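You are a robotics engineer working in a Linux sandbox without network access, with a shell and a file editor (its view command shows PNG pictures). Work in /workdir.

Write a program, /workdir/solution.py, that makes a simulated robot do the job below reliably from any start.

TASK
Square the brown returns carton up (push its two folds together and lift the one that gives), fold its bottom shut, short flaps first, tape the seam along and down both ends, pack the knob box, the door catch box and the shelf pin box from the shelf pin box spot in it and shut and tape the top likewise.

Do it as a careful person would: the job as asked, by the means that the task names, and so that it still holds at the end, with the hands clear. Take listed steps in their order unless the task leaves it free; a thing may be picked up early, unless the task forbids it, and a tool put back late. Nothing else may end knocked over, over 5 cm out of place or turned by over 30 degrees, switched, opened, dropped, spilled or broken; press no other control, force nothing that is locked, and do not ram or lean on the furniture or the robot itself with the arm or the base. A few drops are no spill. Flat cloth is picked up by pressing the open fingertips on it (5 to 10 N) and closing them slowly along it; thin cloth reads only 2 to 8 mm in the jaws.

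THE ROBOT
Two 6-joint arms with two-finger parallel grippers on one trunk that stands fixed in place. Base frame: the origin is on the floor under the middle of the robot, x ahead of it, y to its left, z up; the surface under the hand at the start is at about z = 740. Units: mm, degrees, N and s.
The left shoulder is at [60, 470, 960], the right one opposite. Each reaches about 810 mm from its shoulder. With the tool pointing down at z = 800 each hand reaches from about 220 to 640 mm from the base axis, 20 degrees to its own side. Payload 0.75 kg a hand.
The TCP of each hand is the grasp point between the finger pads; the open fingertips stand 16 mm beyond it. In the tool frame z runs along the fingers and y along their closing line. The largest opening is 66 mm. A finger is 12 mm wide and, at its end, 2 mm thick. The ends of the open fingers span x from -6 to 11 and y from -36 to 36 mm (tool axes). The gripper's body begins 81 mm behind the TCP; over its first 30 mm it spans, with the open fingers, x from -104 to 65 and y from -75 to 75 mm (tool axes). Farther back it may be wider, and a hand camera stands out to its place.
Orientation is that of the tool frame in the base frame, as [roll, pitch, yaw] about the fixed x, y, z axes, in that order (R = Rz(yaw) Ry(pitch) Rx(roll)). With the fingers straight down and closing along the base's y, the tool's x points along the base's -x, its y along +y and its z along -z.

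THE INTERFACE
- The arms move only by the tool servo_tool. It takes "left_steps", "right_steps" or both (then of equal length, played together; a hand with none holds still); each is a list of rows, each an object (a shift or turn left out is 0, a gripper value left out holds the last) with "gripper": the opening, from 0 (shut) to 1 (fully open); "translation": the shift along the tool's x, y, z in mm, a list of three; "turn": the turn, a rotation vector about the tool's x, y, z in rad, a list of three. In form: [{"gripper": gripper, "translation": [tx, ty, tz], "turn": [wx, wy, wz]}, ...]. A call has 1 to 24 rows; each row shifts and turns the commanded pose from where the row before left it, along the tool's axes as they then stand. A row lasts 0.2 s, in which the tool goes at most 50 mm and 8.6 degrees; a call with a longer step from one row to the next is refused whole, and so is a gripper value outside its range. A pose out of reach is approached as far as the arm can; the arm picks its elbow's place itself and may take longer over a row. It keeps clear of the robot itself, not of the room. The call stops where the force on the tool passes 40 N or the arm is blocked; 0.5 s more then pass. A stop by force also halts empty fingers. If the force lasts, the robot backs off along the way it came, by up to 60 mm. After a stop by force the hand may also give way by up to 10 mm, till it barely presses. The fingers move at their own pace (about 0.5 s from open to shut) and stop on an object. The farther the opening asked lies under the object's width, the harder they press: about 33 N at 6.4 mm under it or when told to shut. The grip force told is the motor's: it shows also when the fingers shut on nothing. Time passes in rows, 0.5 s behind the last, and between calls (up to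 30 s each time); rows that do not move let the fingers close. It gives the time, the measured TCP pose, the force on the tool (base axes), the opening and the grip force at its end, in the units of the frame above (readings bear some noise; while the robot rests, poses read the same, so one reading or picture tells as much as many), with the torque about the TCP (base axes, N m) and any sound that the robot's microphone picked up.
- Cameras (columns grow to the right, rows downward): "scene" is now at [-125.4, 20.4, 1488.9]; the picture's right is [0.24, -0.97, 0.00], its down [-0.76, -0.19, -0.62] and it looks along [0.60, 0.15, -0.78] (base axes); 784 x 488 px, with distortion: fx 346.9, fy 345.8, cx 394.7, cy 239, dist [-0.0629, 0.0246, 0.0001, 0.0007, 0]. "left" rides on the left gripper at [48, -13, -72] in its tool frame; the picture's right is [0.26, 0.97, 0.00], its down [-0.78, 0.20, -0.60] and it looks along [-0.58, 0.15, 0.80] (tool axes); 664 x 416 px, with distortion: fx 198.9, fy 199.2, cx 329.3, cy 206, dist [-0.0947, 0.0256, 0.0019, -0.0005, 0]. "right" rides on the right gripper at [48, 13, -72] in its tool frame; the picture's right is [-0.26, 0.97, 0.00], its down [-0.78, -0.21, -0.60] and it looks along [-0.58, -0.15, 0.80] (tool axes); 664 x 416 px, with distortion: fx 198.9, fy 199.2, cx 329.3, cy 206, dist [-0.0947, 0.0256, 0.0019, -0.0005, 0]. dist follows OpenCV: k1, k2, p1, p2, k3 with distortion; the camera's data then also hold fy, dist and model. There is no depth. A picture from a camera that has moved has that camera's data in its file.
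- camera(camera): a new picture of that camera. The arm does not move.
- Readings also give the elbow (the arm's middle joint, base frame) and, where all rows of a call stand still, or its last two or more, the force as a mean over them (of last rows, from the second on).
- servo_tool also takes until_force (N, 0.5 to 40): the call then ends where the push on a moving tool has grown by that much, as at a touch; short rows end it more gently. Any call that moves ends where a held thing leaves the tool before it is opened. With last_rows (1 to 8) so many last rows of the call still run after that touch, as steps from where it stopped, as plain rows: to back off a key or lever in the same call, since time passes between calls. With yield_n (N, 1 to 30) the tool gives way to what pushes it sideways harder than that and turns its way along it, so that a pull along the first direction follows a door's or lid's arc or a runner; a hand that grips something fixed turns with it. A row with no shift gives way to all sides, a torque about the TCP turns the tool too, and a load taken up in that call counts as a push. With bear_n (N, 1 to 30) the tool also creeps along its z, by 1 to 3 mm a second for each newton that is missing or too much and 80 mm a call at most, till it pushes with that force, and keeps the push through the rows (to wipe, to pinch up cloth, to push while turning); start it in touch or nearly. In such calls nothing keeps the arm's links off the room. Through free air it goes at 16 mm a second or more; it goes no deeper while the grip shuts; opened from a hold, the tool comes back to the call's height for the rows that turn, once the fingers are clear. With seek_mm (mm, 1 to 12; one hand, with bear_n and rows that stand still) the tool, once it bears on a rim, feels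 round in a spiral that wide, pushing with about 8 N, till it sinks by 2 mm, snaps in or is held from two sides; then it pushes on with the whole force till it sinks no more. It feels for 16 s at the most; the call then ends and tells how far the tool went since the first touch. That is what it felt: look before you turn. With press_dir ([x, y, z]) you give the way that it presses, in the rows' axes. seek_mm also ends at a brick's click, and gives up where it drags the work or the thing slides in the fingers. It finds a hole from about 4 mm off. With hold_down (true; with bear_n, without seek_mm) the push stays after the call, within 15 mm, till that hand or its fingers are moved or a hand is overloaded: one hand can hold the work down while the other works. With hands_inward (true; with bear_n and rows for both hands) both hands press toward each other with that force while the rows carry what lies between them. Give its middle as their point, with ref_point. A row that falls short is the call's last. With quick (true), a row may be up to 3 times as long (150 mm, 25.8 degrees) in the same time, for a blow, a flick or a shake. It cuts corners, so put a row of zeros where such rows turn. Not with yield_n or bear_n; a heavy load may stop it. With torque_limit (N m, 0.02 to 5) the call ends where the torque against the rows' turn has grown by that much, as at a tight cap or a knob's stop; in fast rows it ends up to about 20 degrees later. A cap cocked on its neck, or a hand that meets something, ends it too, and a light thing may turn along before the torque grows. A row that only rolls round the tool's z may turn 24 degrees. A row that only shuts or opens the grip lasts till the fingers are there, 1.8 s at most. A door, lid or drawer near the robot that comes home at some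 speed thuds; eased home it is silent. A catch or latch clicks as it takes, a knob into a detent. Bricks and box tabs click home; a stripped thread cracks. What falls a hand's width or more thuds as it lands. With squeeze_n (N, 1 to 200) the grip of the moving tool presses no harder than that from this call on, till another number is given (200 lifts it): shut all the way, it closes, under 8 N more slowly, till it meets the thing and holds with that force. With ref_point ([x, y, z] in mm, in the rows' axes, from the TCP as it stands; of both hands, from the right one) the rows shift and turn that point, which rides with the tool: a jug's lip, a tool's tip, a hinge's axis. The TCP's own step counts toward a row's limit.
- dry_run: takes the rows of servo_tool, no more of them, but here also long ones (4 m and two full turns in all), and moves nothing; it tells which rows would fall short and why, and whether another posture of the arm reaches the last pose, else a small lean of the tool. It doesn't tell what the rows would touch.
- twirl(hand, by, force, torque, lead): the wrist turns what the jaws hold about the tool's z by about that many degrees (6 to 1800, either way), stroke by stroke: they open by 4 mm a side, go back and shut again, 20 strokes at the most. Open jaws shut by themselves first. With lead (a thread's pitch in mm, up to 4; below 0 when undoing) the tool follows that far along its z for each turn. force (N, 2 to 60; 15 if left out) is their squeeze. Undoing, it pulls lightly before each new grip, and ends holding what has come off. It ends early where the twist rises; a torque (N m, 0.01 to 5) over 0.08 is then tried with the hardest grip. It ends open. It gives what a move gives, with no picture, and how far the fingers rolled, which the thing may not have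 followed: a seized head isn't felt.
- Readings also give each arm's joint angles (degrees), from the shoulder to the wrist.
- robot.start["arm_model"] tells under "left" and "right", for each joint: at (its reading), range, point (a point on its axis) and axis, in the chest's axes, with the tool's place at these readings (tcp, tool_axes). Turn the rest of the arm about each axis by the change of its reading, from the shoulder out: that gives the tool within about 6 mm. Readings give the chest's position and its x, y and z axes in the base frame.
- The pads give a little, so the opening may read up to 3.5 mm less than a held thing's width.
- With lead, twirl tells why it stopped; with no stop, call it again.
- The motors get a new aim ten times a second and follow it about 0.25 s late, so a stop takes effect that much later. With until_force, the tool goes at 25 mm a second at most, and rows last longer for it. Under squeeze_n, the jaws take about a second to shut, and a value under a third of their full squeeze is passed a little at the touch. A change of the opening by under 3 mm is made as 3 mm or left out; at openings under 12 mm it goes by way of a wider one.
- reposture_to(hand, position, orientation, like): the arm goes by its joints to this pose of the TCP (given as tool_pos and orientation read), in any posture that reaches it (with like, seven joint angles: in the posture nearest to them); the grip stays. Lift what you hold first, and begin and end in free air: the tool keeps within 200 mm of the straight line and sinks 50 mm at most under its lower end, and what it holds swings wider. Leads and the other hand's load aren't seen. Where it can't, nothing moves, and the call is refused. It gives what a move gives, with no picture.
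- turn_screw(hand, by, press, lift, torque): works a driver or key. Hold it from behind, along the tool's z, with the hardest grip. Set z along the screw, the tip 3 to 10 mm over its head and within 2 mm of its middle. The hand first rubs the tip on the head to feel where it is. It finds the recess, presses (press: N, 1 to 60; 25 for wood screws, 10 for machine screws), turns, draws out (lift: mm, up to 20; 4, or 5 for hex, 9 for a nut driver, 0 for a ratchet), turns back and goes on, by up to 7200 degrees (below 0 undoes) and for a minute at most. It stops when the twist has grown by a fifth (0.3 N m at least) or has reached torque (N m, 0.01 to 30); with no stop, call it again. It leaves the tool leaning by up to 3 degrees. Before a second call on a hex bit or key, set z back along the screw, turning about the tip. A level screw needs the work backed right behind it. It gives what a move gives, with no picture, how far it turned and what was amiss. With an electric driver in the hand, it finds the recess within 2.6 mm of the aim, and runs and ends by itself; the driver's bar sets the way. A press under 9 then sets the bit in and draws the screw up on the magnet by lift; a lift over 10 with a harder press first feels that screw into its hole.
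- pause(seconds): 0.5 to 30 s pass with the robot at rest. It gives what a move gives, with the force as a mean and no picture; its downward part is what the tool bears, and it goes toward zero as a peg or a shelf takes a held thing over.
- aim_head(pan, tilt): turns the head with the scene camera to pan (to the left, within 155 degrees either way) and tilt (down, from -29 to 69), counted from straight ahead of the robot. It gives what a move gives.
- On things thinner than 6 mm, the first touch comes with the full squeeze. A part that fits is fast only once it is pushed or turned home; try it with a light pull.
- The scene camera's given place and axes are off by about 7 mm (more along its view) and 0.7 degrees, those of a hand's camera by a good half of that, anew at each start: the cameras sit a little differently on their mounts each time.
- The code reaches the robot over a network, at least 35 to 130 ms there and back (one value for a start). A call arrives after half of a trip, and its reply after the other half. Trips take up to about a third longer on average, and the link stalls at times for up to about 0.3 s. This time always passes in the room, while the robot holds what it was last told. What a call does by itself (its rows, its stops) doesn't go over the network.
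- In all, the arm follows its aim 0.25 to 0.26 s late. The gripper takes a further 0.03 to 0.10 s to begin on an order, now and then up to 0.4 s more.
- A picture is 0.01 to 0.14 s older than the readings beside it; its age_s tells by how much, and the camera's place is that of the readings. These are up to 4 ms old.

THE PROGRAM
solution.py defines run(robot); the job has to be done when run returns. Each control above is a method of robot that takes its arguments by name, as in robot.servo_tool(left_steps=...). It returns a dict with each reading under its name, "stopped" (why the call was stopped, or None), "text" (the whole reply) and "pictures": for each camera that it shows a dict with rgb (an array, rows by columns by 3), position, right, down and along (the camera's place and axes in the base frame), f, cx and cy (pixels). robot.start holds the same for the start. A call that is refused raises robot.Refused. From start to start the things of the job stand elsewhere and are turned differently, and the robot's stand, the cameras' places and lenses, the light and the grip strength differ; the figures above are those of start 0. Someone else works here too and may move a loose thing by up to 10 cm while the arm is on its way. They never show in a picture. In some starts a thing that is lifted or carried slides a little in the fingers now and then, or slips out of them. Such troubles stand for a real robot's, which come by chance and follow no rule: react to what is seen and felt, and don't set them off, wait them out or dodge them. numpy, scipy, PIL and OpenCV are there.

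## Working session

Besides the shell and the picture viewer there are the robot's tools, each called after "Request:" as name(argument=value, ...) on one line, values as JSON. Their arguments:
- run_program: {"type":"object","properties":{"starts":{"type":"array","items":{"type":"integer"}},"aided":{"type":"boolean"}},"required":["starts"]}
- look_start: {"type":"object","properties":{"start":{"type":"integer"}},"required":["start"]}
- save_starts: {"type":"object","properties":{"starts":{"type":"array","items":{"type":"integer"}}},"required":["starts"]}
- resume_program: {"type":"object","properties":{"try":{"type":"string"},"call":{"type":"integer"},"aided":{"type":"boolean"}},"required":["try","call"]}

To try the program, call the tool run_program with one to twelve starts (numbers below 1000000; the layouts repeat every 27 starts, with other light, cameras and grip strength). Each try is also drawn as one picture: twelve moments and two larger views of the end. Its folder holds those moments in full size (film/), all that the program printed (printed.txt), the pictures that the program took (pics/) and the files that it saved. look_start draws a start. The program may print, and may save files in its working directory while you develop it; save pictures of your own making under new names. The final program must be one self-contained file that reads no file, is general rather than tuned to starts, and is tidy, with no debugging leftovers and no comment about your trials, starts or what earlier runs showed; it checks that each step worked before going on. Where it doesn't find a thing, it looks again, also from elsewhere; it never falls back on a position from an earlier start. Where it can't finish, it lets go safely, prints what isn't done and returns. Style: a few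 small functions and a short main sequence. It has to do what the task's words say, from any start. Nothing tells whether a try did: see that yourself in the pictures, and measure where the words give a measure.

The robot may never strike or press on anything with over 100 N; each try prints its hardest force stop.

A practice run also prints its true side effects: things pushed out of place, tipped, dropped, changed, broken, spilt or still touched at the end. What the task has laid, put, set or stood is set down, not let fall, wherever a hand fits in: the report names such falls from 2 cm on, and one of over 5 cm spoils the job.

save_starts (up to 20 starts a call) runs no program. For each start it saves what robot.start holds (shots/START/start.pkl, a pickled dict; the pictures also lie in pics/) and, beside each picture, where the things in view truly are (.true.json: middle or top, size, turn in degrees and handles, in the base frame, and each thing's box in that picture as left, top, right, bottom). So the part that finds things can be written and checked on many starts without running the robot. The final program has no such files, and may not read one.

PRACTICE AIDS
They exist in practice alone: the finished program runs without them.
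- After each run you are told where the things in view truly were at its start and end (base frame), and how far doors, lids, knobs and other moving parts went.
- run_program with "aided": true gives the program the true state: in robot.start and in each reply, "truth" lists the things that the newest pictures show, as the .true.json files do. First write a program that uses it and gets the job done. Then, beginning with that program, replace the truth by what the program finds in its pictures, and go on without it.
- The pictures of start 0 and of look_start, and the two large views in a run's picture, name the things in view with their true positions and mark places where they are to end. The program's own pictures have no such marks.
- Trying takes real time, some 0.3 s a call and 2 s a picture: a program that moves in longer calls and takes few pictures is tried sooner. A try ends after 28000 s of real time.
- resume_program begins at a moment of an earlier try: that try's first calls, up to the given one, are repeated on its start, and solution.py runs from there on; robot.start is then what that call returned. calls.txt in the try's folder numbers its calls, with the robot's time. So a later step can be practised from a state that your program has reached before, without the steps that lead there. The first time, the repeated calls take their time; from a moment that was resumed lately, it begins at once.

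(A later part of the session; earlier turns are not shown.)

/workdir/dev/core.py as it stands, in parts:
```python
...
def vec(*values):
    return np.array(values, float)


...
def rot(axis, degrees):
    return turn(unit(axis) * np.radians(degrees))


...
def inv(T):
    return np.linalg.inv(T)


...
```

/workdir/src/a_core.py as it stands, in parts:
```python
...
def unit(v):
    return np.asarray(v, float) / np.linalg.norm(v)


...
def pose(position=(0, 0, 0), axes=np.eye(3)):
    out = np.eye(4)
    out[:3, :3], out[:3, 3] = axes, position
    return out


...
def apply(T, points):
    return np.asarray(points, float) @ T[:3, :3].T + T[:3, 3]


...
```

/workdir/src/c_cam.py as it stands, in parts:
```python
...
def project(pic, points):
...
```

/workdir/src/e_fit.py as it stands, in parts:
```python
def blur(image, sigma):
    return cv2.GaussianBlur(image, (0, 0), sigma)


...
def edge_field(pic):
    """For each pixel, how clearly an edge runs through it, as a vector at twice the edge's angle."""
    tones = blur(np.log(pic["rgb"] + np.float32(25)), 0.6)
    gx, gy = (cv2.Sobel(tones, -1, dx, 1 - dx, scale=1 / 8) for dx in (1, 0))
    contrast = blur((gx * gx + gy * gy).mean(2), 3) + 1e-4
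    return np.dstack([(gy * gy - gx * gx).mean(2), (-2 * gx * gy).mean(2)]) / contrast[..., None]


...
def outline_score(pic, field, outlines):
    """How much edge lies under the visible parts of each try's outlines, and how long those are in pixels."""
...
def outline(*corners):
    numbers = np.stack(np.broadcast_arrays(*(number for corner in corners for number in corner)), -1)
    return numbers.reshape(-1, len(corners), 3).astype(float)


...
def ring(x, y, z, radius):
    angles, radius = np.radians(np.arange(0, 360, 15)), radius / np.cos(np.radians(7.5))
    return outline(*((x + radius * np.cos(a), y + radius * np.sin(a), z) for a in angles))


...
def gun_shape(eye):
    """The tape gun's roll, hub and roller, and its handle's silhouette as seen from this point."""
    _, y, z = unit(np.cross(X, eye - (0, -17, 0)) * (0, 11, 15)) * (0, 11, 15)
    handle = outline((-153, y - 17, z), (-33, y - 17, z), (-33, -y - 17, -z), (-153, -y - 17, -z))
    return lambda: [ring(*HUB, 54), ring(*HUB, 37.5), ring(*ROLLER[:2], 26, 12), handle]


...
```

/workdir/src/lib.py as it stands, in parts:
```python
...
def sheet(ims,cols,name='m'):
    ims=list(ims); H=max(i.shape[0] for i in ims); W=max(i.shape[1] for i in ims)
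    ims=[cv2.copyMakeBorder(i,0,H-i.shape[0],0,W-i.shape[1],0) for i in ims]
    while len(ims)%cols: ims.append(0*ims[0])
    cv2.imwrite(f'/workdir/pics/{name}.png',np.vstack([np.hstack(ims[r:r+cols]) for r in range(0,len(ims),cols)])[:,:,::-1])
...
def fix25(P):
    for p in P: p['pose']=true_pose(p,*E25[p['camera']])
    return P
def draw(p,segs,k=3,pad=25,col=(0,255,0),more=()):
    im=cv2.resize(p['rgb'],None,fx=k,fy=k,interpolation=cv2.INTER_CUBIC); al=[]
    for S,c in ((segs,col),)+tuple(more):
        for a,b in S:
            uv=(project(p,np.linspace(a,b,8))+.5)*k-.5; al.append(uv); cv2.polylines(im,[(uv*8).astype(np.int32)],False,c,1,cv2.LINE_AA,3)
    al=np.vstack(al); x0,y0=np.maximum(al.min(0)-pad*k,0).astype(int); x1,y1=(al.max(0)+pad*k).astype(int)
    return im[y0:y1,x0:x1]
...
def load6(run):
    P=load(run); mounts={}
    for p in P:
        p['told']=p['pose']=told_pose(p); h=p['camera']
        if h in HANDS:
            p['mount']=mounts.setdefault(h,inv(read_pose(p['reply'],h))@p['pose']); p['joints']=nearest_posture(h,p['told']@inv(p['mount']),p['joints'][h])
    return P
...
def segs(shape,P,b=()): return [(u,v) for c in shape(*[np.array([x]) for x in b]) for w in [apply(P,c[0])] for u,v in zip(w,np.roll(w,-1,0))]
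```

```bash
cd /workdir/src; cat c_cam.py d_survey.py e_fit.py f_find.py
```

```text
def lens(pic):
    return np.array([[pic["f"], 0, pic["cx"]], [0, pic["fy"], pic["cy"]], [0, 0, 1]]), np.asarray(pic["dist"], float)


def told_pose(pic):
    R = np.column_stack([pic["right"], pic["down"], pic["along"]])
    return pose(pic["position"], Rotation.from_matrix(R).as_matrix())


def sight(pic, pixels):
    """Unit rays through these pixels, in the camera's frame."""
    flat = cv2.undistortPointsIter(np.asarray(pixels, float).reshape(-1, 1, 2), *lens(pic), None, None,
                                   (cv2.TERM_CRITERIA_COUNT, 30, 0)).reshape(-1, 2)
    rays = np.column_stack([flat, np.ones(len(flat))])
    return rays / np.linalg.norm(rays, axis=1, keepdims=True)


def project(pic, points):
    local = (np.asarray(points, float) - pic["pose"][:3, 3]) @ pic["pose"][:3, :3]
    x, y = np.clip(np.moveaxis(local[..., :2], -1, 0) / np.maximum(local[..., 2], 1), -2.5, 2.5)
    k1, k2, p1, p2, k3 = pic["dist"]
    r2 = x * x + y * y
    gain = 1 + r2 * (k1 + r2 * (k2 + r2 * k3))
    return np.stack([pic["cx"] + pic["f"] * (x * gain + 2 * p1 * x * y + p2 * (r2 + 2 * x * x)),
                     pic["cy"] + pic["fy"] * (y * gain + 2 * p2 * x * y + p1 * (r2 + 2 * y * y))], -1)


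def on_level(pic, pixels, height):
    rays = sight(pic, pixels) @ pic["pose"][:3, :3].T
    eye = pic["pose"][:3, 3]
    return eye + rays * ((height - eye[2]) / rays[:, 2:])


def true_pose(pic, offsets, camera_error):
    """Where the camera really was, given its arm's joint offsets and its error on its mount."""
    if pic["camera"] not in HANDS:
        return pic["told"] @ camera_error
    return chain(pic["camera"], pic["joints"] + offsets)[0] @ pic["mount"] @ camera_error


def features(pic, view):
    """Rays and descriptors of a picture's keypoints, found after turning it to a view that all pictures share."""
    def rays(u, v):
        return np.stack([u - 500, v - 500, np.full_like(u, 1.25 * pic["f"])], -1) @ view.T

    pixels = project(pic, pic["pose"][:3, 3] + rays(*np.mgrid[:1000., :1000.][::-1])).astype(np.float32)
    grey = cv2.cvtColor(pic["rgb"], cv2.COLOR_RGB2GRAY)
    turned, seen = (cv2.remap(image, pixels, None, cv2.INTER_CUBIC) for image in (grey, np.ones_like(grey)))
    sift = cv2.SIFT_create(contrastThreshold=0.012, enable_precise_upscale=True)
    points = {point.pt: point for point in sift.detect(turned, cv2.erode(seen, np.ones((15, 15))))}
    points = sorted((point for point in points.values() if point.size < 16), key=lambda point: -point.response)[:1200]
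    for point in points:
        point.angle = 0
    if len(points) < 10:
        return np.zeros((0, 3)), np.zeros((0, 128))
    points, marks = sift.compute(turned, points)
    found = rays(*np.array([point.pt for point in points]).T) @ pic["pose"][:3, :3]
    return found / np.linalg.norm(found, axis=1, keepdims=True), np.sqrt(marks / marks.sum(1, keepdims=True))


def matches(pics):
    """Rows of two pictures' numbers and their rays to one and the same point."""
    rows = []
    for view in (DOWN, axes(X - 0.2 * Z, -Z)):
        found = [features(pic, view) for pic in pics]
        for i, j in combinations([n for n in range(len(pics)) if len(found[n][0])], 2):
            unlike = 1 - found[i][1] @ found[j][1].T
            best, (first, second) = unlike.argmin(1), np.partition(unlike, 1)[:, :2].T
            sure = np.flatnonzero((first < 0.5 * second) & (unlike.argmin(0)[best] == np.arange(len(best))))
            rows += [(i, j, *found[i][0][n], *found[j][0][best[n]]) for n in sure[::len(sure) // 60 + 1]]
    return np.array(rows)


def ray_misses(pics, pairs, errors):
    """By how many degrees each pair of rays fails to meet, given the joint offsets and camera errors."""
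    cameras = np.array([true_pose(pic, *errors[pic["camera"]]) for pic in pics])
    A, B = cameras[pairs[:, 0].astype(int)], cameras[pairs[:, 1].astype(int)]
    a, b = np.einsum("nij,nj->ni", A[:, :3, :3], pairs[:, 2:5]), np.einsum("nij,nj->ni", B[:, :3, :3], pairs[:, 5:])
    across_a, across_b = np.cross(B[:, :3, 3] - A[:, :3, 3], np.stack([a, b]))
    return np.degrees((across_a * b).sum(1) / np.sqrt((across_a ** 2 + across_b ** 2).sum(1)))


def fit_errors(pics, pairs):
    """The joint offsets and camera errors that make the matched rays meet, and the share of them that then do."""
    def errors(x):
        return {camera: (row[:6] * (0.7, 0.5, 0.5, 2, 2, 2), pose(6 * row[6:9], turn(slack * row[9:])))
                for camera, row, slack in zip(CAMERAS, x.reshape(3, 12), (0.004, 0.004, 0.01))}

    def residuals(x, scale):
        misses = ray_misses(pics, pairs, errors(x)) / scale
        return np.r_[misses / np.sqrt(1 + misses ** 2), x]

    x = np.zeros(36)
    for scale in (4, 1.5, 0.5, 0.2):
        x = least_squares(residuals, x, args=(scale,), method="lm", max_nfev=300, ftol=1e-5).x
    return errors(x), np.mean(np.abs(ray_misses(pics, pairs, errors(x))) < 0.2)


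def survey(rig):
    """Measure the joints' offsets and the cameras' mounting errors from pictures of the room."""
    rig.call("aim_head", **HEAD)
    rig.rest(*HANDS)
    pics = [rig.look()]
    for q in SURVEY_POSTURES:
        rig.go(dict.fromkeys(HANDS, vec(*q)), speed=215, spin=36, settle=2)
        pics += [rig.look(hand) for hand in HANDS]
    rig.rest(*HANDS)
    errors, share = fit_errors(pics, matches(pics))
    if share < 0.3:
        raise Trouble("the pictures of the room do not agree")
    rig.camera_errors = {camera: errors[camera][1] for camera in CAMERAS}
    for hand in HANDS:
        rig.arms[hand].offsets = errors[hand][0]
        rig.anchor(hand)


SURVEY_POSTURES = ((60, 0, 55, -30, 75, 115), (-15, 15, 70, 80, 105, 115), (-20, -45, 125, 70, 75, 50),
                   (40, 0, 125, 90, 25, -10), (5, -30, 140, 65, 35, -105), (30, 15, 75, -10, 70, -45),
                   (60, -10, 135, -55, 25, 0), (65, 25, 125, -90, 95, 45))


def blur(image, sigma):
    return cv2.GaussianBlur(image, (0, 0), sigma)


def lookup(image, pixels):
    values = cv2.remap(image, pixels.reshape(len(pixels), -1, 2).astype(np.float32), None, cv2.INTER_LINEAR)
    return values.reshape(pixels.shape[:-1] + image.shape[2:])


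def edge_field(pic):
    """For each pixel, how clearly an edge runs through it, as a vector at twice the edge's angle."""
    tones = blur(np.log(pic["rgb"] + np.float32(25)), 0.6)
    gx, gy = (cv2.Sobel(tones, -1, dx, 1 - dx, scale=1 / 8) for dx in (1, 0))
    contrast = blur((gx * gx + gy * gy).mean(2), 3) + 1e-4
    return np.dstack([(gy * gy - gx * gx).mean(2), (-2 * gx * gy).mean(2)]) / contrast[..., None]


def unhidden(eye, points, panels):
    """Which points (tries by points) the eye sees past the rectangular panels."""
    seen, rays = np.ones(points.shape[:2], bool), (points - eye).astype(np.float32)
    for panel in panels:
        u, v = panel[:, 1] - panel[:, 0], panel[:, 3] - panel[:, 0]
        frame = np.stack([w / (w * w).sum(1, keepdims=True) for w in (u, v, np.cross(u, v))], 2).astype(np.float32)
        start, way = (eye - panel[:, :1]).astype(np.float32) @ frame, rays @ frame
        share = -start[..., 2:] / (way[..., 2:] + 1e-12)
        inside = np.abs(start[..., :2] + share * way[..., :2] - 0.5) < 0.5
        seen &= ~(inside[..., 0] & inside[..., 1] & (share[..., 0] < 0.997))
    return seen


def crowding(pixels, middles, ways, seen):
    """How many visible sides of the outlines run along each piece, so that an edge counts only once."""
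    corners = pixels[:, :, ::6]
    sides = (np.roll(corners, -1, 2) - corners).reshape(len(pixels), -1, 1) + 1e-6
    local = (middles[:, None] - corners.reshape(sides.shape)) * (1 / sides)
    there = np.take_along_axis(seen.reshape(len(seen), -1, 6), np.clip(6 * local.real, 0, 5).astype(int), 2)
    there &= (np.abs(local.real - 0.5) < 0.5) & (np.abs((ways[:, None] * (np.abs(sides) / sides)).imag) < 0.35)
    return np.maximum((there * np.clip(1.6 - np.abs(local.imag) * np.abs(sides) / 2.5, 0, 1)).sum(1), 1)


def outline_score(pic, field, outlines):
    """How much edge lies under the visible parts of each try's outlines, and how long those are in pixels."""
    steps = [np.repeat(np.roll(line, -1, 1) - line, 24 // line.shape[1], 1) * line.shape[1] / 24 for line in outlines]
    starts = [line[:, :1] + np.cumsum(step, 1) - step for line, step in zip(outlines, steps)]
    seen = unhidden(pic["pose"][:3, 3], np.hstack(starts) + np.hstack(steps) / 2,
                    [line for line in outlines if line.shape[1] == 4])
    pixels = (project(pic, np.stack(starts, 1)) @ (1, 1j)).astype(np.complex64)
    pieces = (np.roll(pixels, -1, 2) - pixels).reshape(seen.shape) + 1e-6
    middles, ways = pixels.reshape(seen.shape) + pieces / 2, pieces / np.abs(pieces)
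    edges = lookup(field, np.stack([middles.real, middles.imag], -1)) @ (1, 1j)
    lengths = seen * (edges != 0) * np.abs(pieces) / crowding(pixels, middles, ways, seen)
    return (lengths * (edges / ways ** 2).real).sum(1), lengths.sum(1) + 1


def fit(pic, shape, guess, slack, bends=(), tries=1500):
    """Lay a shape's outlines on the picture's edges; their mean support runs from 0 to about 2.

    The pose is sought within slack (x, y, z, roll, pitch, yaw) of the guess, and each bend within its (low, high).
    """
    def measure(values, sigma):
        values = values.reshape(-1, len(low))
        R = guess[:3, :3] @ Rotation.from_rotvec(values[:, 3:6], degrees=True).as_matrix()
        origins = apply(guess, values[:, None, :3])
        return outline_score(pic, blur(field, sigma),
                             [corners @ R.transpose(0, 2, 1) + origins for corners in shape(*values[:, 6:].T)])

    def score(values, sigma):
        support, length = measure(values, sigma)
        return (support - 0.2 / max(sigma, 1) * length).reshape(values.shape[:-1])

    field, chance = edge_field(pic), np.random.default_rng(pic["rgb"].sum())
    low, high = np.array([(-s, s) for s in slack] + list(bends), float).T
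    pace = np.r_[2, 2, 2, 1, 1, 1, np.full(len(low) - 6, 1.5)]
    best = chance.uniform(low, high, (tries, len(low)))
    scores = score(best, 4)
    for share, sigma, rounds in ((25, 3, 4), (70, 2, 6), (250, 1.2, 10), (750, 0.6, 14)):
        best = best[np.argsort(-scores)[:tries // share + 2]]
        for _ in range(rounds):
            size = (len(best), 8 + 150 // len(best), len(low))
            kin = best[:, None] + sigma * pace * chance.standard_t(1.5, size) * (chance.random(size) < 0.45)
            kin = np.where(chance.random(size) < 0.08, chance.uniform(low, high, size), np.clip(kin, low, high))
            kin[:, 0] = best
            marks = score(kin, sigma)
            best, scores = kin[np.arange(len(kin)), marks.argmax(1)], marks.max(1)
    values = best[scores.argmax()]
    return Sighting(shape, guess @ pose(values[:3], turn(np.radians(values[3:6]))), values[6:], scores.max(),
                    np.divide(*measure(values, 0.6))[0])


def outline(*corners):
    numbers = np.stack(np.broadcast_arrays(*(number for corner in corners for number in corner)), -1)
    return numbers.reshape(-1, len(corners), 3).astype(float)


def walls(corners, low, high):
    return [outline((*a, low), (*b, low), (*b, high), (*a, high)) for a, b in zip(corners, corners[1:] + corners[:1])]


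def ring(x, y, z, radius):
    angles, radius = np.radians(np.arange(0, 360, 15)), radius / np.cos(np.radians(7.5))
    return outline(*((x + radius * np.cos(a), y + radius * np.sin(a), z) for a in angles))


def box_shape(size):
    x, y, z = size[0] / 2, size[1] / 2, size[2]
    corners = [(x, y), (-x, y), (-x, -y), (x, -y)]
    label = outline(*((0.94 * a, 0.66 * b - 0.26 * y, z) for a, b in corners))
    return lambda: walls(corners, 0, z) + [outline(*((a, b, z) for a, b in corners)), label]


def gun_shape(eye):
    """The tape gun's roll, hub and roller, and its handle's silhouette as seen from this point."""
    _, y, z = unit(np.cross(X, eye - (0, -17, 0)) * (0, 11, 15)) * (0, 11, 15)
    handle = outline((-153, y - 17, z), (-33, y - 17, z), (-33, -y - 17, -z), (-153, -y - 17, -z))
    return lambda: [ring(*HUB, 54), ring(*HUB, 37.5), ring(*ROLLER[:2], 26, 12), handle]


def sleeve_shape(angle):
    """The carton lying on one long wall and opened by this angle, with the creases of its flaps."""
    c, s = np.cos(np.radians(angle)), np.sin(np.radians(angle))
    half, height = 120 + 2 * s, 8 + 169 * s
    folds = [(half, 6 - 4 * s), (half - 170 * c, height), (-half - 170 * c, height), (-half, 2)]
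    return [line[..., (0, 2, 1)] for line in walls(folds, -136, 136) + walls(folds, -50, 50)[:2]]


def carton_shape(rim):
    """The standing carton, skewed by an angle, with its near, right, far and left flap each bent in by one."""
    def shape(skew, *flaps):
        lean = 88 * np.sin(np.radians(skew))
        corners = [(123 + lean, 88), (-123 + lean, 88), (-123 - lean, -88), (123 - lean, -88)]
        panels = walls(corners, 0, rim)
        for wall, inward, drop, bend in zip(panels[:4], (-Y, X, Y, -X), (0, 4, 0, 4), np.radians(flaps)):
            hinge = 0.987 * wall[:, 2:] + 0.013 * wall[:, :1:-1] - drop * Z
            reach = np.outer(np.sin(bend), 86 * inward + 2 * Z) + np.outer(np.cos(bend), 85 * Z)
            panels.append(np.hstack([hinge, hinge[:, ::-1] + reach[:, None]]))
        return panels
    return shape


def colour_spot(pic, hue, low, high, height):
    """The place on the table, between two corners, that shows most of a strong hue (its middle and spread)."""
    places = np.stack(np.meshgrid(*map(np.arange, low, high, (3, 3)), [height], indexing="ij"), -1)[:, :, 0]
    hsv = cv2.cvtColor(lookup(pic["rgb"], project(pic, places)) + np.float32(8), cv2.COLOR_RGB2HSV)
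    likeness = blur(np.exp(-(((hsv[..., 0] - hue[0] + 180) % 360 - 180) / hue[1]) ** 2) * hsv[..., 1] ** 4, 5)
    return places.reshape(-1, 3)[likeness.argmax()]


def search(rig, what, locate):
    """Look for a thing with the head camera; if it is not seen well, look again with the head turned."""
    for pan, tilt in ((0, 0), (14, 4), (-14, 4)):
        if pan:
            rig.call("aim_head", pan=HEAD["pan"] + pan, tilt=HEAD["tilt"] + tilt)
        found = locate(rig.look())
        if pan:
            rig.call("aim_head", **HEAD)
        if found.support > 0.75:
            return found
    raise Trouble(f"the {what} is not to be seen")


def find_box(rig, name):
    def locate(pic):
        spot = colour_spot(pic, HUES[name], (190, -150), (740, 470), TABLE + 25)
        return fit(pic, box_shape(BOXES[name]), placed(*spot[:2], 0), (62, 62, 0, 0, 0, 200), tries=4000)

    return search(rig, name, locate).place


def find_gun(rig):
    def locate(pic):
        guess = pose(colour_spot(pic, HUES["tape gun"], (190, -780), (760, -250), TABLE + 29), rot(Z, 10))
        shape = gun_shape(apply(inv(guess), pic["pose"][:3, 3]))
        return fit(pic, shape, guess @ pose(30 * X), (120, 90, 0, 0, 0, 75), tries=8000)

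    return search(rig, "tape gun", locate).place


def find_sleeve(rig):
    def locate(pic):
        return max((fit(pic, sleeve_shape, placed(430, -20, 90), (230, 170, 0, 0, 0, 45), [angles], 9000)
                    for angles in ((1, 4), (4, 105))), key=lambda found: found.score)

    rig.carton = search(rig, "carton", locate)
    return rig.carton.place, rig.carton.bends[0]


def find_carton(rig, rim, shut=False):
    """Where the standing carton is, and by how much its near, right, far and left flap are bent in."""
    bends = [(-2, 2)] + [(90, 90)] * 4 if shut else [(-10, 10)] + [(-45, 72), (-8, 90)] * 2
    rig.carton = search(rig, "carton", lambda pic: fit(pic, carton_shape(rim), placed(405, -30, 110),
                                                       (150, 115, 0, 0, 0, 45), bends, 12000))
    return rig.carton.place, rig.carton.bends[1:]


def refit(rig, camera, what, shape, place, slack, bends=()):
    """Find a thing again close to where it should be."""
    found = fit(rig.look(camera), shape, place, slack, bends)
    if found.support < 0.5:
        raise Trouble(f"the {what} is not where it should be")
    return found


def confirm_carton(rig):
    shape, place, bends = rig.carton[:3]
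    return refit(rig, "scene", "carton", shape, place, (14, 14, 0, 0, 0, 5), zip(bends, bends)).place


def confirm_box(rig, name, place):
    return refit(rig, "left", name, box_shape(BOXES[name]), place, (14, 14, 0, 0, 0, 10)).place


def confirm_gun(rig, place, slack):
    eye = (inv(place) @ rig.at("right") @ rig.mounts["right"])[:3, 3]
    return refit(rig, "right", "tape gun", gun_shape(eye), place, slack).place


def gun_in_hand(rig):
    """The hand's pose in the frame of the gun that it holds."""
    return inv(confirm_gun(rig, rig.at("right") @ inv(GUN_GRASP), (25, 3, 15, 3, 15, 2))) @ rig.at("right")


def has_buckled(rig, sleeve):
    """Whether the flat carton, lifted by one fold, has begun to open and is not just tilted like a plank."""
    halfway = sleeve @ pose(4 * Z, rot(Y, 2))
    return refit(rig, "scene", "carton", sleeve_shape, halfway, (15, 15, 5, 0, 2.5, 4), [(1, 18)]).bends[0] > 8


def taped(pic, place, spots):
    """Whether tape covers each of these spots (along, height) on the carton's middle line."""
    points = [[(along, across, height) for across in (-7, 7, -62, 62)] for along, height in spots]
    colours = lookup(blur(pic["rgb"] + np.float32(4), 1), project(pic, apply(place, points)))
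    warmth = np.log(colours[..., 0] / colours[..., 2])
    return warmth[:, :2].min(1) - np.median(warmth[:, 2:])
```

```bash
cd /workdir/src; cat x_truth.py y_dev.py lib.py ed.py mk.sh last.sh py dry.py t_dry.py; cat /tmp/v4.py; ls /workdir /workdir/runs | head -100
```

```text
def _truth(rig, cam='scene'):
    rig.look(cam); return rig.truth
def find_box(rig, name, near=None):
    t=_truth(rig,'scene' if near is None else 'left')[name]; return placed(*t['centre'][:2], t['yaw'])
def find_gun(rig):
    t=_truth(rig)['red tape gun']; return pose(t['centre'],rot(Z,t['yaw']))@pose((1,2.5,0))
def find_sleeve(rig, near=None):
    t=_truth(rig); l=t['left wall']; ax=np.array(l['axis']); yaw=np.degrees(np.arctan2(ax[1],ax[0]))-90
    fold=2*np.array(l['centre'])-l['pivot']; P=placed(*fold[:2],yaw)@pose((-120,0,0))
    return P,l['now']
def true_carton(t):
    f,l=t['carton'],t['left wall']; P=placed(*f['centre'][:2],f['yaw']%180); n=P[:3,1]
    return shifted(P,n*87*np.sign(n@(l['centre']-P[:3,3])))
def find_carton(rig, rim):
    P=true_carton(_truth(rig)); e='top' if rim<150 else 'bottom'; f=[t for k,t in rig.truth.items() if e+' flap' in k and ('back' if rim<150 else 'front') in k]; return P,[0,0,f[0]['now'],0]
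def true_roller(t):
    g=t['red tape gun']; P=true_carton(t); c,h=apply(inv(P),[g['centre'],g['handles'][0]]); d=c-h
    psi=np.arctan2(-d[2],d[0])-np.arctan2(17,93.5); R=rot(Y,np.degrees(psi))@rot(X,-90); r=c+R@ROLLER; r[1]+=d[1]*1.5
    return r-(0,0,t['carton']['centre'][2]+53-TABLE),round(np.degrees(psi))
def gun_in_hand(rig):
    t=_truth(rig)['red tape gun']; rig.look('right'); rig.look('left')
    d=np.clip(-apply(GUN_GRASP@inv(rig.at('right')),t['handles'][0])+(-93.5,-17,0),-12,12); say('   inhand',d)
    return pose(d)@GUN_GRASP


import pickle, glob, sys, traceback, time
np.set_printoptions(precision=1, suppress=True, linewidth=220)
def say(*a):
    with open('dev.txt','a') as f: print(*a,file=f)
def load(h,q):
    T,P,A=chain(h,q); m=.79*.75*(P[2]-P[0])+.74*(.38*P[2]+.62*P[4]-P[0])+.96*(P[4]+125*T[:3,2]-P[0])
    return 9.81e-3*A[1]@np.cross(m,-Z)
def caller():
    n=[f.name for f in traceback.extract_stack() if f.name not in('call','play','go','look','caller','_truth','<lambda>','<listcomp>','<genexpr>','<dictcomp>')]
    return '.'.join(n[-2:])
class DevRig(Rig):
    n=0
    def begin(s):
        s.truth={}; s.pics=[]; s.log=[]; s.note(s.robot.start)
    def note(s,r):
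        s.fresh={t['name'].replace('brown returns ','').replace('carton ',''):t for t in r.get('truth') or []}; s.truth.update(s.fresh)
    def call(s,name,**k):
        s.n+=1; r=super().call(name,**k); s.note(r)
        s.log.append((s.n,name,k,{a:b for a,b in r.items() if a not in('pictures','truth','text')}))
        for h in HANDS:
            if h+'_steps' in k or k.get('hand')==h:
                T=s.at(h); W=s.arms[h].wanted; q=read_joints(r,h); e=T[:3,3]-W[:3,3]
                if len(k.get(h+'_steps',()))==24 and np.abs(e).max()>15 and not r['stopped']: continue
                say(f"#{s.n} t{r['t']:.0f} {caller()} {h[0]} p{T[:3,3].round().astype(int)} e{e.round().astype(int)} a{gap(T,W)[1]:.0f} F{np.round(r.get(h+'_mean force',r[h+'_wrist_force'])).astype(int)} g{r[h+'_grip_width']} q{q.round().astype(int)} L{load(h,q):.1f}".replace('  ',' ').replace('  ',' ').replace('[ ','['))
        known=('stops so far','stopped','text','t','truth','pictures','taken')
        ex={a:b for a,b in r.items() if not a.startswith(('left_','right_','chest','head pan','left joints allow','right joints allow','stopped')) and a not in known}
        if r['stopped'] or ex: say('    !!',s.n,(r['stopped'] or '')[:150],str(ex)[:200])
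        return r
    def look(s,camera='scene'):
        p=super().look(camera); name=f'p{s.n:03d}_{s.step}_{camera}.png'; cv2.imwrite(name,p['rgb'][:,:,::-1])
        s.pics.append(dict({k:v for k,v in p.items() if k!='rgb'},file=name,n=s.n,truth=s.fresh,why=caller(),step=s.step,hands={h:s.at(h) for h in HANDS},qs={h:read_joints(s.reply,h)+s.arms[h].offsets for h in HANDS}))
        if camera=='scene' and s.fresh: s.state()
        if 'roll' in caller() and 'red tape gun' in s.fresh and 'true_roller' in globals(): say('      roller',*true_roller(s.truth))
        return p
    def play(s,rows,options):
        n=FILM.get(caller().split('.')[-1])
        if not n: return super().play(rows,options)
        for i in range(0,max(map(len,rows.values())),n):
            super().play({h:r[i:i+n] for h,r in rows.items()},options)
            for c in FILM.get('cams',('scene',)): s.look(c)
    def state(s):
        f=s.fresh; out=[]
        for k in ('carton','red tape gun',*BOXES):
            if k in f: t=f[k]; out.append(f"{k[:3]}{np.array(t.get('centre',t.get('top'))).astype(int).tolist()}{t.get('yaw',0):.0f}/{t.get('tilt','')}".replace(' ',''))
        if 'left wall' in f: out.append(f"th{f['left wall']['now']:.0f}")
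        out+=[''.join(w[0] for w in k.split()[:2])+f"={t['now']:.0f}" for k,t in sorted(f.items(),key=lambda a:a[0].split()[::-1]) if 'flap' in k]
        line=' '.join(o for o in out if o not in getattr(s,'last',''))
        if line: say('   T',s.n,line)
        s.last=out
def run(robot):
    if RESUME:
        rig=DevRig.__new__(DevRig); d=pickle.load(open(glob.glob(f'/workdir/runs/{RESUME[0]}*')[0]+f'/ck_{RESUME[1]}.pkl','rb'))
        arms=d.pop('arms'); rig.__dict__.update(d); rig.robot=robot; rig.arms={h:Arm.__new__(Arm) for h in HANDS}; rig.pics=[]; rig.log=[]
        for h in HANDS: rig.arms[h].__dict__.update(arms[h])
    else:
        rig=DevRig(robot); rig.begin()
    steps=PLAN(); names=[s[0] for s in steps]
    try:
        for name,f,*a in steps[names.index(RESUME[1]) if RESUME else 0:]:
            rig.step=name; say(f'== {name} at call {rig.n} cpu {time.process_time():.0f}')
            pickle.dump(dict({k:v for k,v in rig.__dict__.items() if k not in('robot','pics','log')},arms={h:a_.__dict__ for h,a_ in rig.arms.items()}),open(f'ck_{name}.pkl','wb'))
            if name==STOP: break
            DO(rig,f,*a)
        rig.step='end'; rig.look(); say('== finished',rig.n)
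    except Exception:
        say('EXC',repr(sys.exc_info()[1]),[(x.name,x.lineno) for x in traceback.extract_tb(sys.exc_info()[2])]); print('EXC'); rig.step='exc'; rig.look()
    pickle.dump(rig.log,open('log.pkl','wb')); pickle.dump(rig.pics,open('pics.pkl','wb'))
RESUME=STOP=None; FILM={}
def DO(rig,f,*a): f(rig,*a)
def cal25(rig):
    rig.arms['left'].offsets=vec(0,-.16,-.05,-.17,-1.15,3.15); rig.arms['right'].offsets=vec(-.7,.24,-.46,1.89,1.26,-.52)
    rig.call('aim_head',pan=-8,tilt=50)
    for h in HANDS: rig.arms[h].restart(rig.reply)
    rig.rest(*HANDS)
    for h in HANDS: rig.anchor(h)
def PLAN(): return [('cal',cal25)]+STEPS
import glob,pickle,sys,os,time
for f in sorted(glob.glob('/workdir/src/[a-h]_*.py')): exec(compile(open(f).read(),f,'exec'))
np.set_printoptions(precision=2,suppress=True,linewidth=200)
def load(run,pat=''):
    d=glob.glob(f'/workdir/runs/{run}' if '_' in run else f'/workdir/runs/{run}*')[0]
    P=[p for p in pickle.load(open(d+'/pics.pkl','rb')) if pat in p['file']]
    for p in P:
        p['rgb']=cv2.imread(d+'/'+p['file'])[:,:,::-1].copy(); p['run']=os.path.basename(d)
    return P
def sheet(ims,cols,name='m'):
    ims=list(ims); H=max(i.shape[0] for i in ims); W=max(i.shape[1] for i in ims)
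    ims=[cv2.copyMakeBorder(i,0,H-i.shape[0],0,W-i.shape[1],0) for i in ims]
    while len(ims)%cols: ims.append(0*ims[0])
    cv2.imwrite(f'/workdir/pics/{name}.png',np.vstack([np.hstack(ims[r:r+cols]) for r in range(0,len(ims),cols)])[:,:,::-1])
def _e(o,t,r): return vec(*o),pose(t,turn(np.radians(r)))
E25={'left':_e((.64,.08,-.1,-.17,-1.19,3.15),(2.7,-2.8,-5.2),(-.3,-.03,-.09)),'right':_e((-1.16,-.12,0,1.54,1.51,-.4),(.6,2.2,-2.3),(-.46,-.17,-.13)),'scene':_e([0]*6,(.8,-.6,7.7),(-.73,.39,-.36))}
def fix25(P):
    for p in P: p['pose']=true_pose(p,*E25[p['camera']])
    return P
def draw(p,segs,k=3,pad=25,col=(0,255,0),more=()):
    im=cv2.resize(p['rgb'],None,fx=k,fy=k,interpolation=cv2.INTER_CUBIC); al=[]
    for S,c in ((segs,col),)+tuple(more):
        for a,b in S:
            uv=(project(p,np.linspace(a,b,8))+.5)*k-.5; al.append(uv); cv2.polylines(im,[(uv*8).astype(np.int32)],False,c,1,cv2.LINE_AA,3)
    al=np.vstack(al); x0,y0=np.maximum(al.min(0)-pad*k,0).astype(int); x1,y1=(al.max(0)+pad*k).astype(int)
    return im[y0:y1,x0:x1]
def wire(T,size):
    C=np.array([(x,y,z) for x in(-.5,.5) for y in(-.5,.5) for z in(0,1)]); W=apply(T,C*size)
    return [(W[i],W[j]) for i in range(8) for j in range(i) if abs(C[i]-C[j]).sum()==1]
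def load6(run):
    P=load(run); mounts={}
    for p in P:
        p['told']=p['pose']=told_pose(p); h=p['camera']
        if h in HANDS:
            p['mount']=mounts.setdefault(h,inv(read_pose(p['reply'],h))@p['pose']); p['joints']=nearest_posture(h,p['told']@inv(p['mount']),p['joints'][h])
    return P
import json
def shot(s):
    p=dict(pickle.load(open(f'/workdir/shots/{s}/start.pkl','rb'))['pictures']['scene'],camera='scene',file=str(s)); p['told']=p['pose']=told_pose(p)
    f=glob.glob(f'/workdir/shots/{s}/pics/*scene*.true.json'); t=json.load(open(f[0])) if f else []
    p['truth']={x['name'].replace('brown returns ','').replace('carton ',''):x for x in (t if isinstance(t,list) else t['things'])}; return p
yw=lambda T:np.degrees(np.arctan2(T[1,0],T[0,0]))
def true_state(T):
    """('sleeve',pose,angle) or (rim,pose,[skew,near,right,far,left])"""
    l=T.get('left wall'); f=T.get('carton')
    if not l: return None
    ax=np.array(l['axis'])
    if abs(ax[2])<.05: return 'sleeve',placed(*(2*np.array(l['centre'])-l['pivot'])[:2],np.degrees(np.arctan2(ax[1],ax[0]))-90)@pose((-120,0,0)),[l['now']]
    if abs(ax[2])<.995 or not f: return None
    z=f['centre'][2]
    if min(abs(z-876),abs(z-792))>4: return None
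    P=placed(*f['centre'][:2],f['yaw']%180); n=P[:3,1]; P=placed(*(np.array(l['centre'])-122*P[:3,0])[:2],f['yaw']%180)
    names=[f'{k} bottom flap' for k in('front','right','back','left')] if z>830 else [f'{k} top flap' for k in('back','right','front','left')]
    return BOTTOM_UP if z>830 else TOP_UP,P,[l['now']-90]+[T[k]['now'] if k in T else np.nan for k in names]
def segs(shape,P,b=()): return [(u,v) for c in shape(*[np.array([x]) for x in b]) for w in [apply(P,c[0])] for u,v in zip(w,np.roll(w,-1,0))]
def sub(f,*pairs):
    s=open('/workdir/src/'+f).read()
    for a,b in zip(pairs[::2],pairs[1::2]):
        assert s.count(a)==1,(s.count(a),a)
        s=s.replace(a,b)
    open('/workdir/src/'+f,'w').write(s)
def put(f,new):
    """replace top-level defs (or add them before the marker '#@')"""
    import re
    s=open('/workdir/src/'+f).read()
    for d in re.split(r'\n\n\n(?=def |class )',new.strip('\n')):
        name=re.match(r'(def|class) (\w+)',d).group(0)
        m=re.search(r'^'+name+r'\b.*?(?=\n\n\n|\n*\Z)',s,re.S|re.M)
        if m: s=s[:m.start()]+d+s[m.end():]; at=m.start()+len(d)
        else:
            at=locals().get('at',len(s.rstrip('\n'))); s=s[:at]+'\n\n\n'+d+s[at:]; at+=3+len(d)
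    open('/workdir/src/'+f,'w').write(s)
def cut(f,*names):
    import re
    s=open('/workdir/src/'+f).read()
    for n in names:
        s,k=re.subn(r'\n\n\ndef '+n+r'\b.*?(?=\n\n\n|\n*\Z)','',s,1,re.S); assert k,n
    open('/workdir/src/'+f,'w').write(s)
#!/bin/bash
# mk.sh "python lines" [extra files]
cd /workdir/src; { cat [a-h]_*.py "${@:2}" y_dev.py; echo -e "$1"; } > ../solution.py; python3 -m py_compile ../solution.py
#!/bin/bash
# last.sh [cols scale crop globs]; R=run prefix, G=grep pattern, W=width
d=$(ls -d /workdir/runs/${R}*/ | tail -1); cd $d; echo $d
[ -n "$1" ] && /workdir/dev/mont.py m $1 $2 crop=$3 ${@:4}
grep -E "${G:-.}" dev.txt | cut -c1-${W:-200}
#!/bin/bash
cd /workdir/src; PYTHONPATH=/workdir/src:$PYTHONPATH OMP_NUM_THREADS=1 OPENBLAS_NUM_THREADS=1 exec python3 "$@"
#!/usr/bin/env python3
# nominal kinematic play-through of the steps: reach, load, clearances
import sys,os,pickle,glob
os.makedirs('/tmp/dry',exist_ok=True); os.chdir('/tmp/dry')
for f in glob.glob('*'): os.remove(f)
exec(compile(open('/workdir/solution.py').read(),'/workdir/solution.py','exec'))
BODY=np.array([(2,0,16),(0,75,-81),(0,-75,-81),(-104,21,-96),(-104,-21,-96),(65,0,-72),(0,0,-200)],float)
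class Fake:
    class Refused(Exception): pass
    start=pickle.load(open('/workdir/shots/25/start.pkl','rb'))
class Dry(Rig):
    def call(s,name,**k): s.calls+=1; return {'stopped':None}
    def at(s,h): return s.arms[h].wanted
    def width(s,h): return 50 if h=='left' else 22
rig=Dry(Fake()); rig.calls=0; seen=[]
row=Arm.steer
def spy(s,q,push):
    jump=np.abs(q-s.q).max(); r=row(s,q,push); B=apply(s.wanted,BODY); w=caller()
    seen.append((s.hand,w,load(s.hand,q),-room(q),-abs(q[4]),jump,-B[1:,2].min(),max([b[0] for b in B if b[2]<1040 and -450<b[1]<50]+[0]),-min([b[2] for b in B if b[0]<180]+[999])))
    return r
def caller(): return [f.name for f in traceback.extract_stack() if f.name not in('spy','go','caller','<listcomp>')][-1]
Arm.steer=spy
def test(name,f,*a):
    seen.clear(); n=rig.calls
    try: f(rig,*a)
    except Trouble as e: print('  TROUBLE',e,[x.name for x in traceback.extract_tb(e.__traceback__)]); [rig.arms[h].steer(REST[h],0*Z) for h in HANDS]
    o=f'{name} c{rig.calls-n}: '
    for i,(k,lim) in enumerate((('load',10),('room',-12),('q5',-12),('jump',14),('low',-770),('leaflet',620),('platf',-880)),2):
        if not seen: break
        b=max(seen,key=lambda s:s[i])
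        if b[i]>lim: o+=f'{k} {abs(b[i]):.1f} ({b[0][0]} {b[1]}) '
    print(o)
def feed(name,*v):
    it=list(v); globals()[name]=lambda *a,**k:it.pop(0) if len(it)>1 else it[0]
exec(open('/workdir/src/'+(sys.argv[1] if len(sys.argv)>1 else 't_dry.py')).read())
test('rest',lambda r:r.rest(*HANDS))
for P in (placed(285,78,5),placed(406,102,98),placed(500,160,-30)):
    feed('find_box',P); test('box',pick_box,'shelf pin box'); test('box',set_box,'shelf pin box',SLOTS[2],0); rig.rest('left',height=850)
P=placed(648,104,0); test('dragbox',drag,{'left':(0,0,34)},P,placed(490,200,0),4)
for P in (placed(410,-105,90),placed(491,-164,64),placed(510,-126,89),placed(378,-119,105)):
    test('drag',drag,{"left": (95, 40, 6), "right": (-230, 0, 13)},P,SQUARING_PLACE,6)
feed('find_sleeve',(SQUARING_PLACE,2),(SQUARING_PLACE,9),(placed(395,15,90),92)); test('square',square_up); test('stand',stand_up)
feed('find_gun',pose((420,-550,769),rot(Z,10))); feed('gun_in_hand',GUN_GRASP)
for rim in BOTTOM_UP,TOP_UP:
    P=TURNING_PLACE if rim==TOP_UP else TURNING_PLACE; feed('find_carton',(P,[0,0,-30*(rim<150),0])); test('short',fold_short_flaps,rim)
    feed('find_carton',(P,[0,0,-30*(rim<150),0]),(TAPING_PLACE,[0,0,0,0])); test('slide',slide,rim,TAPING_PLACE); test('long',fold_long_flaps,rim); test('tape',tape_seam,rim)
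feed('find_carton',(TAPING_PLACE,[0,0,0,0]),(TURNING_PLACE,[0,0,0,0])); test('slide',slide,BOTTOM_UP,TURNING_PLACE,1); test('flip',turn_top_up); feed('find_carton',(TURNING_PLACE,[0,0,0,0])); test('splay',splay_flaps); feed('find_box',SLOTS[0]); test('pack',pack)
from lib import *
np.set_printoptions(precision=1)
F=fit; last=[]
def fit(*a,**k): r=F(*a,**k); last.append(r); return r
class R:
    def __init__(s,run,f): s.p=fix25(load(run,f))[0]; s.mounts={'right':s.p.get('mount')}; s.T=s.p['truth']
    def look(s,c=0): return s.p
    def at(s,h): return chain(h,s.p['joints']+E25[h][0])[0]
    def call(s,*a,**k): pass
import lib; lib.fit=fit; ims=[]
def show(r,k): f=last[-1]; print('   ',r.p['file'],f.place[:3,3],'%.1f'%yw(f.place),f.bends,'%.2f'%f.support); ims.append(draw(r.p,segs(f.shape,f.place,f.bends),k,10))
for run,f in (('043','p074'),('043','p076'),('039','p074')):
    r=R(run,f); print(has_buckled(r,placed(400,100,90)),r.T['left wall']['now']); show(r,2)
ims=ims[:2]
for run in ('046','047'):
    r=R(run,'p161'); D=gun_in_hand(r)@inv(GUN_GRASP); print(D[:3,3],np.degrees(rotvec(D[:3,:3])),apply(inv(D),ROLLER)-ROLLER); show(r,1)
r=R('047','p251'); confirm_box(r,'knob box',placed(369,362,90)); show(r,2)
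r=R('047','p248')
for n in BOXES: find_box(r,n); show(r,4); ims.pop()
find_gun(r); show(r,3); print(r.T['red tape gun'])
for run,f in (('046','p194'),('047','p214'),('047','p221'),('046','p208'),('047','p149'),('047','p160')):
    r=R(run,f)
    try: P,_=find_carton(r,187,True)
    except Trouble: P=last[-1].place
    show(r,2); ims.pop(); print((true_state(r.T) or (0,np.eye(4)))[1][:2,3],taped(r.p,P,[(a,189) for a in range(-110,111,20)]),taped(r.p,P,[(124,189-d) for d in (12,29,47,66)]))
r=R('046','p144'); find_carton(r,187); show(r,2); ims[2]=ims.pop()
sheet(ims,3)
/workdir:
__pycache__
dev
pics
runs
shots
solution.py
src
start0

/workdir/runs:
003_start25
004_start25
005_start25
005_start3
006_start25
006_start3
007_start25
008_start25
009_start25
010_start25
011_start25
012_start25
013_start25
014_start25
015_start25
016_start25
017_start25
018_start25
019_start25
020_start25
021_start25
022_start25
023_start25
024_start25
025_start25
026_start25
027_start25
028_start25
029_start25
030_start25
031_start25
032_start25
033_start25
034_start25
035_start25
036_start25
037_start25
038_start25
039_start25
040_start25
041_start25
042_start25
043_start25
044_start25
045_start25
046_start25
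047_start25
```

```bash
cd /workdir/src; cat > /tmp/g1.py <<'E'
from lib import *
P=fix25(load6('006_start25'))
G=pose((0,0,0),rot(Z,-.55))@pose((420,-550,769),rot(Z,10))
ims=[]
for p in P:
    if p['camera']!='right': continue
    l=apply(inv(p['pose']),G[:3,3]); uv=project(p,G[:3,3])
    if l[2]>50 and 60<uv[0]<600 and 40<uv[1]<380:
        print(p['file'],l,uv)
        ims.append(draw(p,segs(gun_shape(apply(inv(G),p['pose'][:3,3])),G),2,20))
print(len(ims))
sheet(ims[:6],3)
E
./py /tmp/g1.py
```

```text
p008__right.png [ -30.06 -200.13  293.31] [309.72  75.94]
p030__right.png [  29.76 -227.23  275.42] [349.51  51.21]
p038__right.png [-163.12  -11.22  269.19] [212.47 198.1 ]
p047__right.png [ -22.19 -191.81  247.55] [312.32  59.76]
p055__right.png [-114.81  -48.42  234.31] [234.25 165.97]
p064__right.png [ 39.98 -95.08 327.28] [353.34 148.77]
p072__right.png [-229.78  -85.41  315.36] [191.3  154.88]
p076__right.png [-107.2   -96.56  282.44] [255.59 139.62]
p081__right.png [-133.93   22.68  273.67] [233.98 222.26]
p085__right.png [-138.44  -60.91  302.23] [240.21 166.85]
p089__right.png [-198.37   78.52  388.79] [230.31 245.34]
p093__right.png [-160.28   84.02  298.78] [225.73 260.49]
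p102__right.png [ 105.25 -135.19  154.55] [453.56  46.47]
p106__right.png [-138.01 -160.1   253.74] [227.03  87.52]
14
```

View /workdir/pics/m.png

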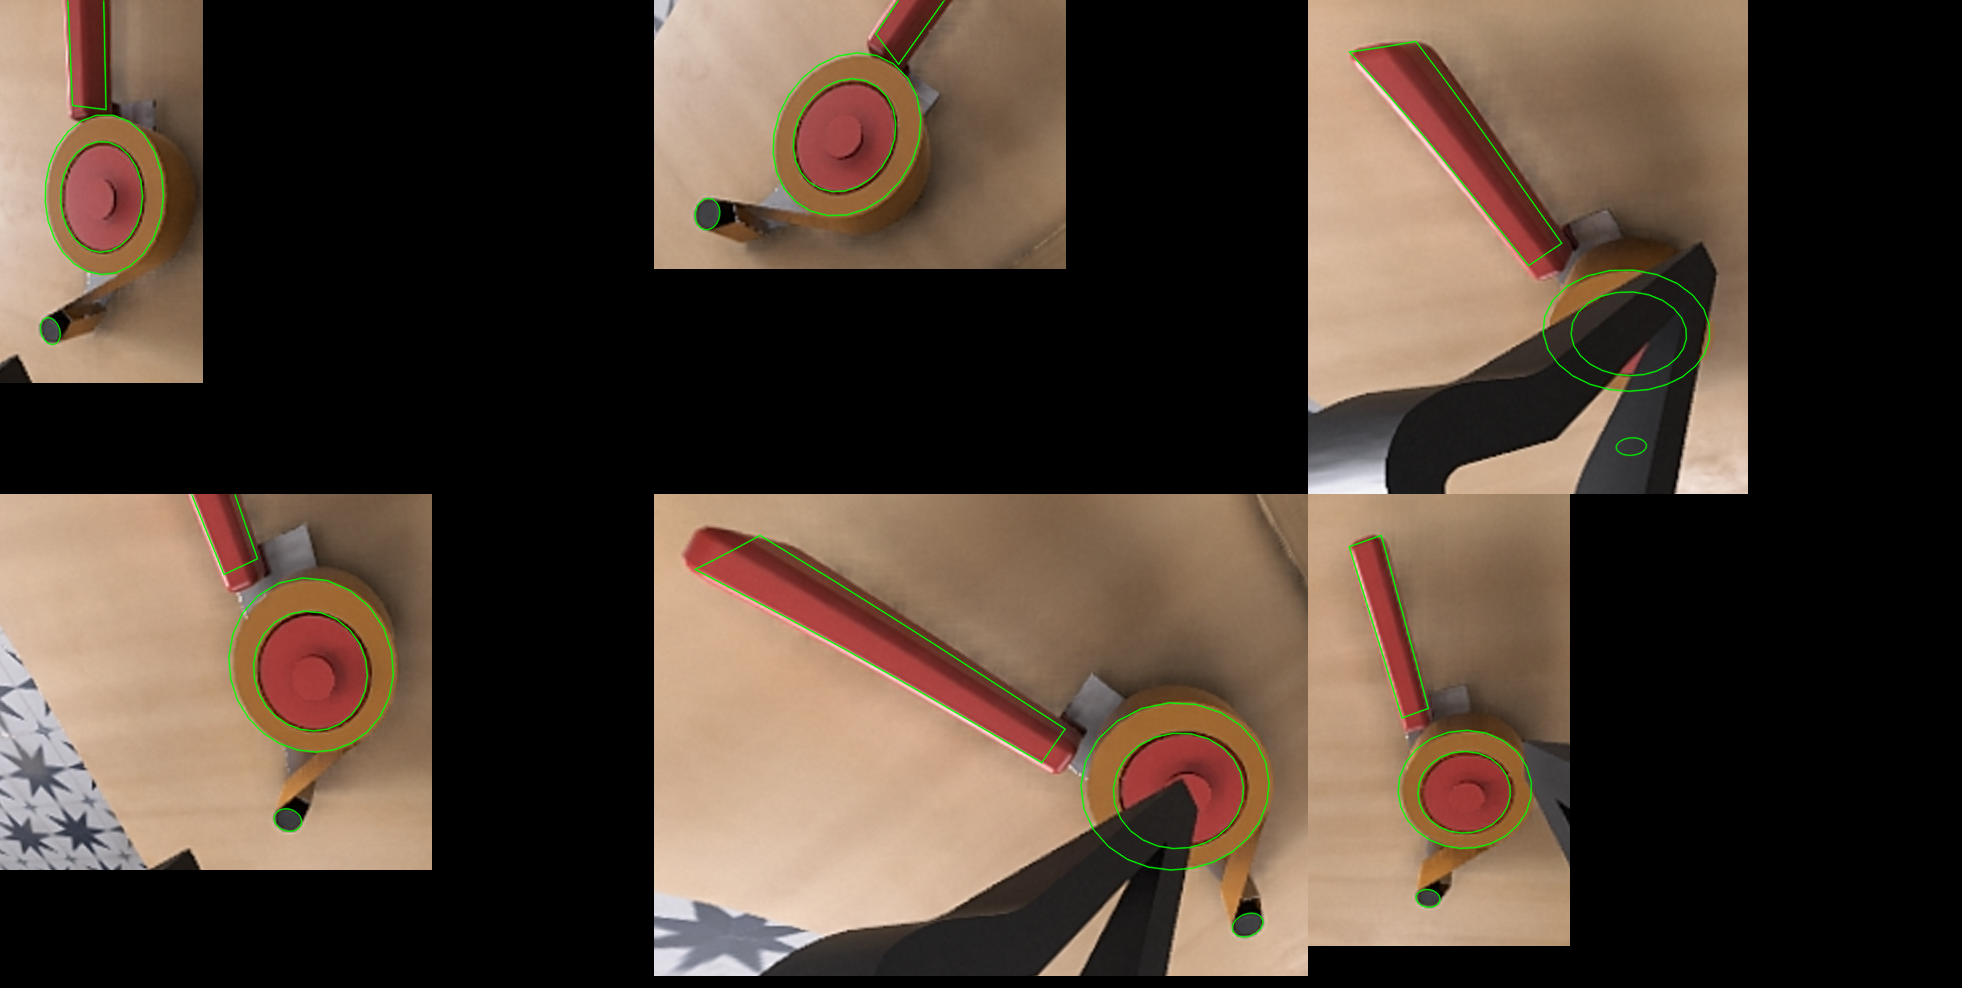

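```bash
cd /workdir/src; cat > /tmp/g2.py <<'E'
from lib import *
from scipy.optimize import minimize
P=[p for p in fix25(load6('006_start25')) if p['camera']=='right' and p['file'][1:4] in '008 030 038 047 055 064 072 076 081 085 089 093 102 106'.split()]
G=pose((0,0,0),rot(Z,-.55))@pose((420,-550,769),rot(Z,10))
F=[edge_field(p) for p in P]
def shape(eye,v):
    cy,cz,a,b,r,x0,x1=v[:7]
    n=unit(np.cross(X,eye-(0,cy,cz))); _,y,z=np.sign(n)*(0,a-r,b-r)+r*n
    h=outline((x0,y+cy,z+cz),(x1,y+cy,z+cz),(x1,-y+cy,-z+cz),(x0,-y+cy,-z+cz))
    return [ring(v[7],v[8],v[9],v[10]),ring(v[7],v[8],v[9],v[11]),ring(v[12],v[13],v[14],v[15]),h]
def sc(v,FF,Gs):
    return -sum(outline_score(p,f,[apply(g,c) for c in shape(apply(inv(g),p['pose'][:3,3]),v)])[0][0] for p,f,g in zip(P,FF,Gs))
v=vec(-17,0,11,16,5,-155,-22,35,8,24,54,37.5,141,-50,26,12); Gs=[G]*len(P)
for s in (2,1,.6):
    FF=[blur(f,s) for f in F]
    r=minimize(sc,v,args=(FF,Gs),method='Powell',bounds=[(x-5,x+5) for x in v],options=dict(maxfev=900,xtol=.1)); v=r.x; print(s,r.fun,v)
E
time ./py /tmp/g2.py
```

```text
2 -8709.142988494297 [ -14.73   -0.37    9.28   16.71    5.2  -157.61  -21.68   35.92   10.87   24.67   53.91   37.3   140.29  -48.95   25.53   13.19]
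1 -13547.294397834588 [ -14.61   -0.36    9.01   16.87    4.92 -156.36  -22.     35.94   10.79   24.64   53.91   37.84  140.93  -49.99   25.81   12.2 ]
0.6 -17057.315787185096 [ -14.53   -0.21    8.83   17.02    4.86 -158.19  -22.23   35.99   10.76   24.6    53.87   38.15  140.85  -49.94   25.99   12.12]
real	0m17.461s
user	0m16.910s
sys	0m0.265s
```

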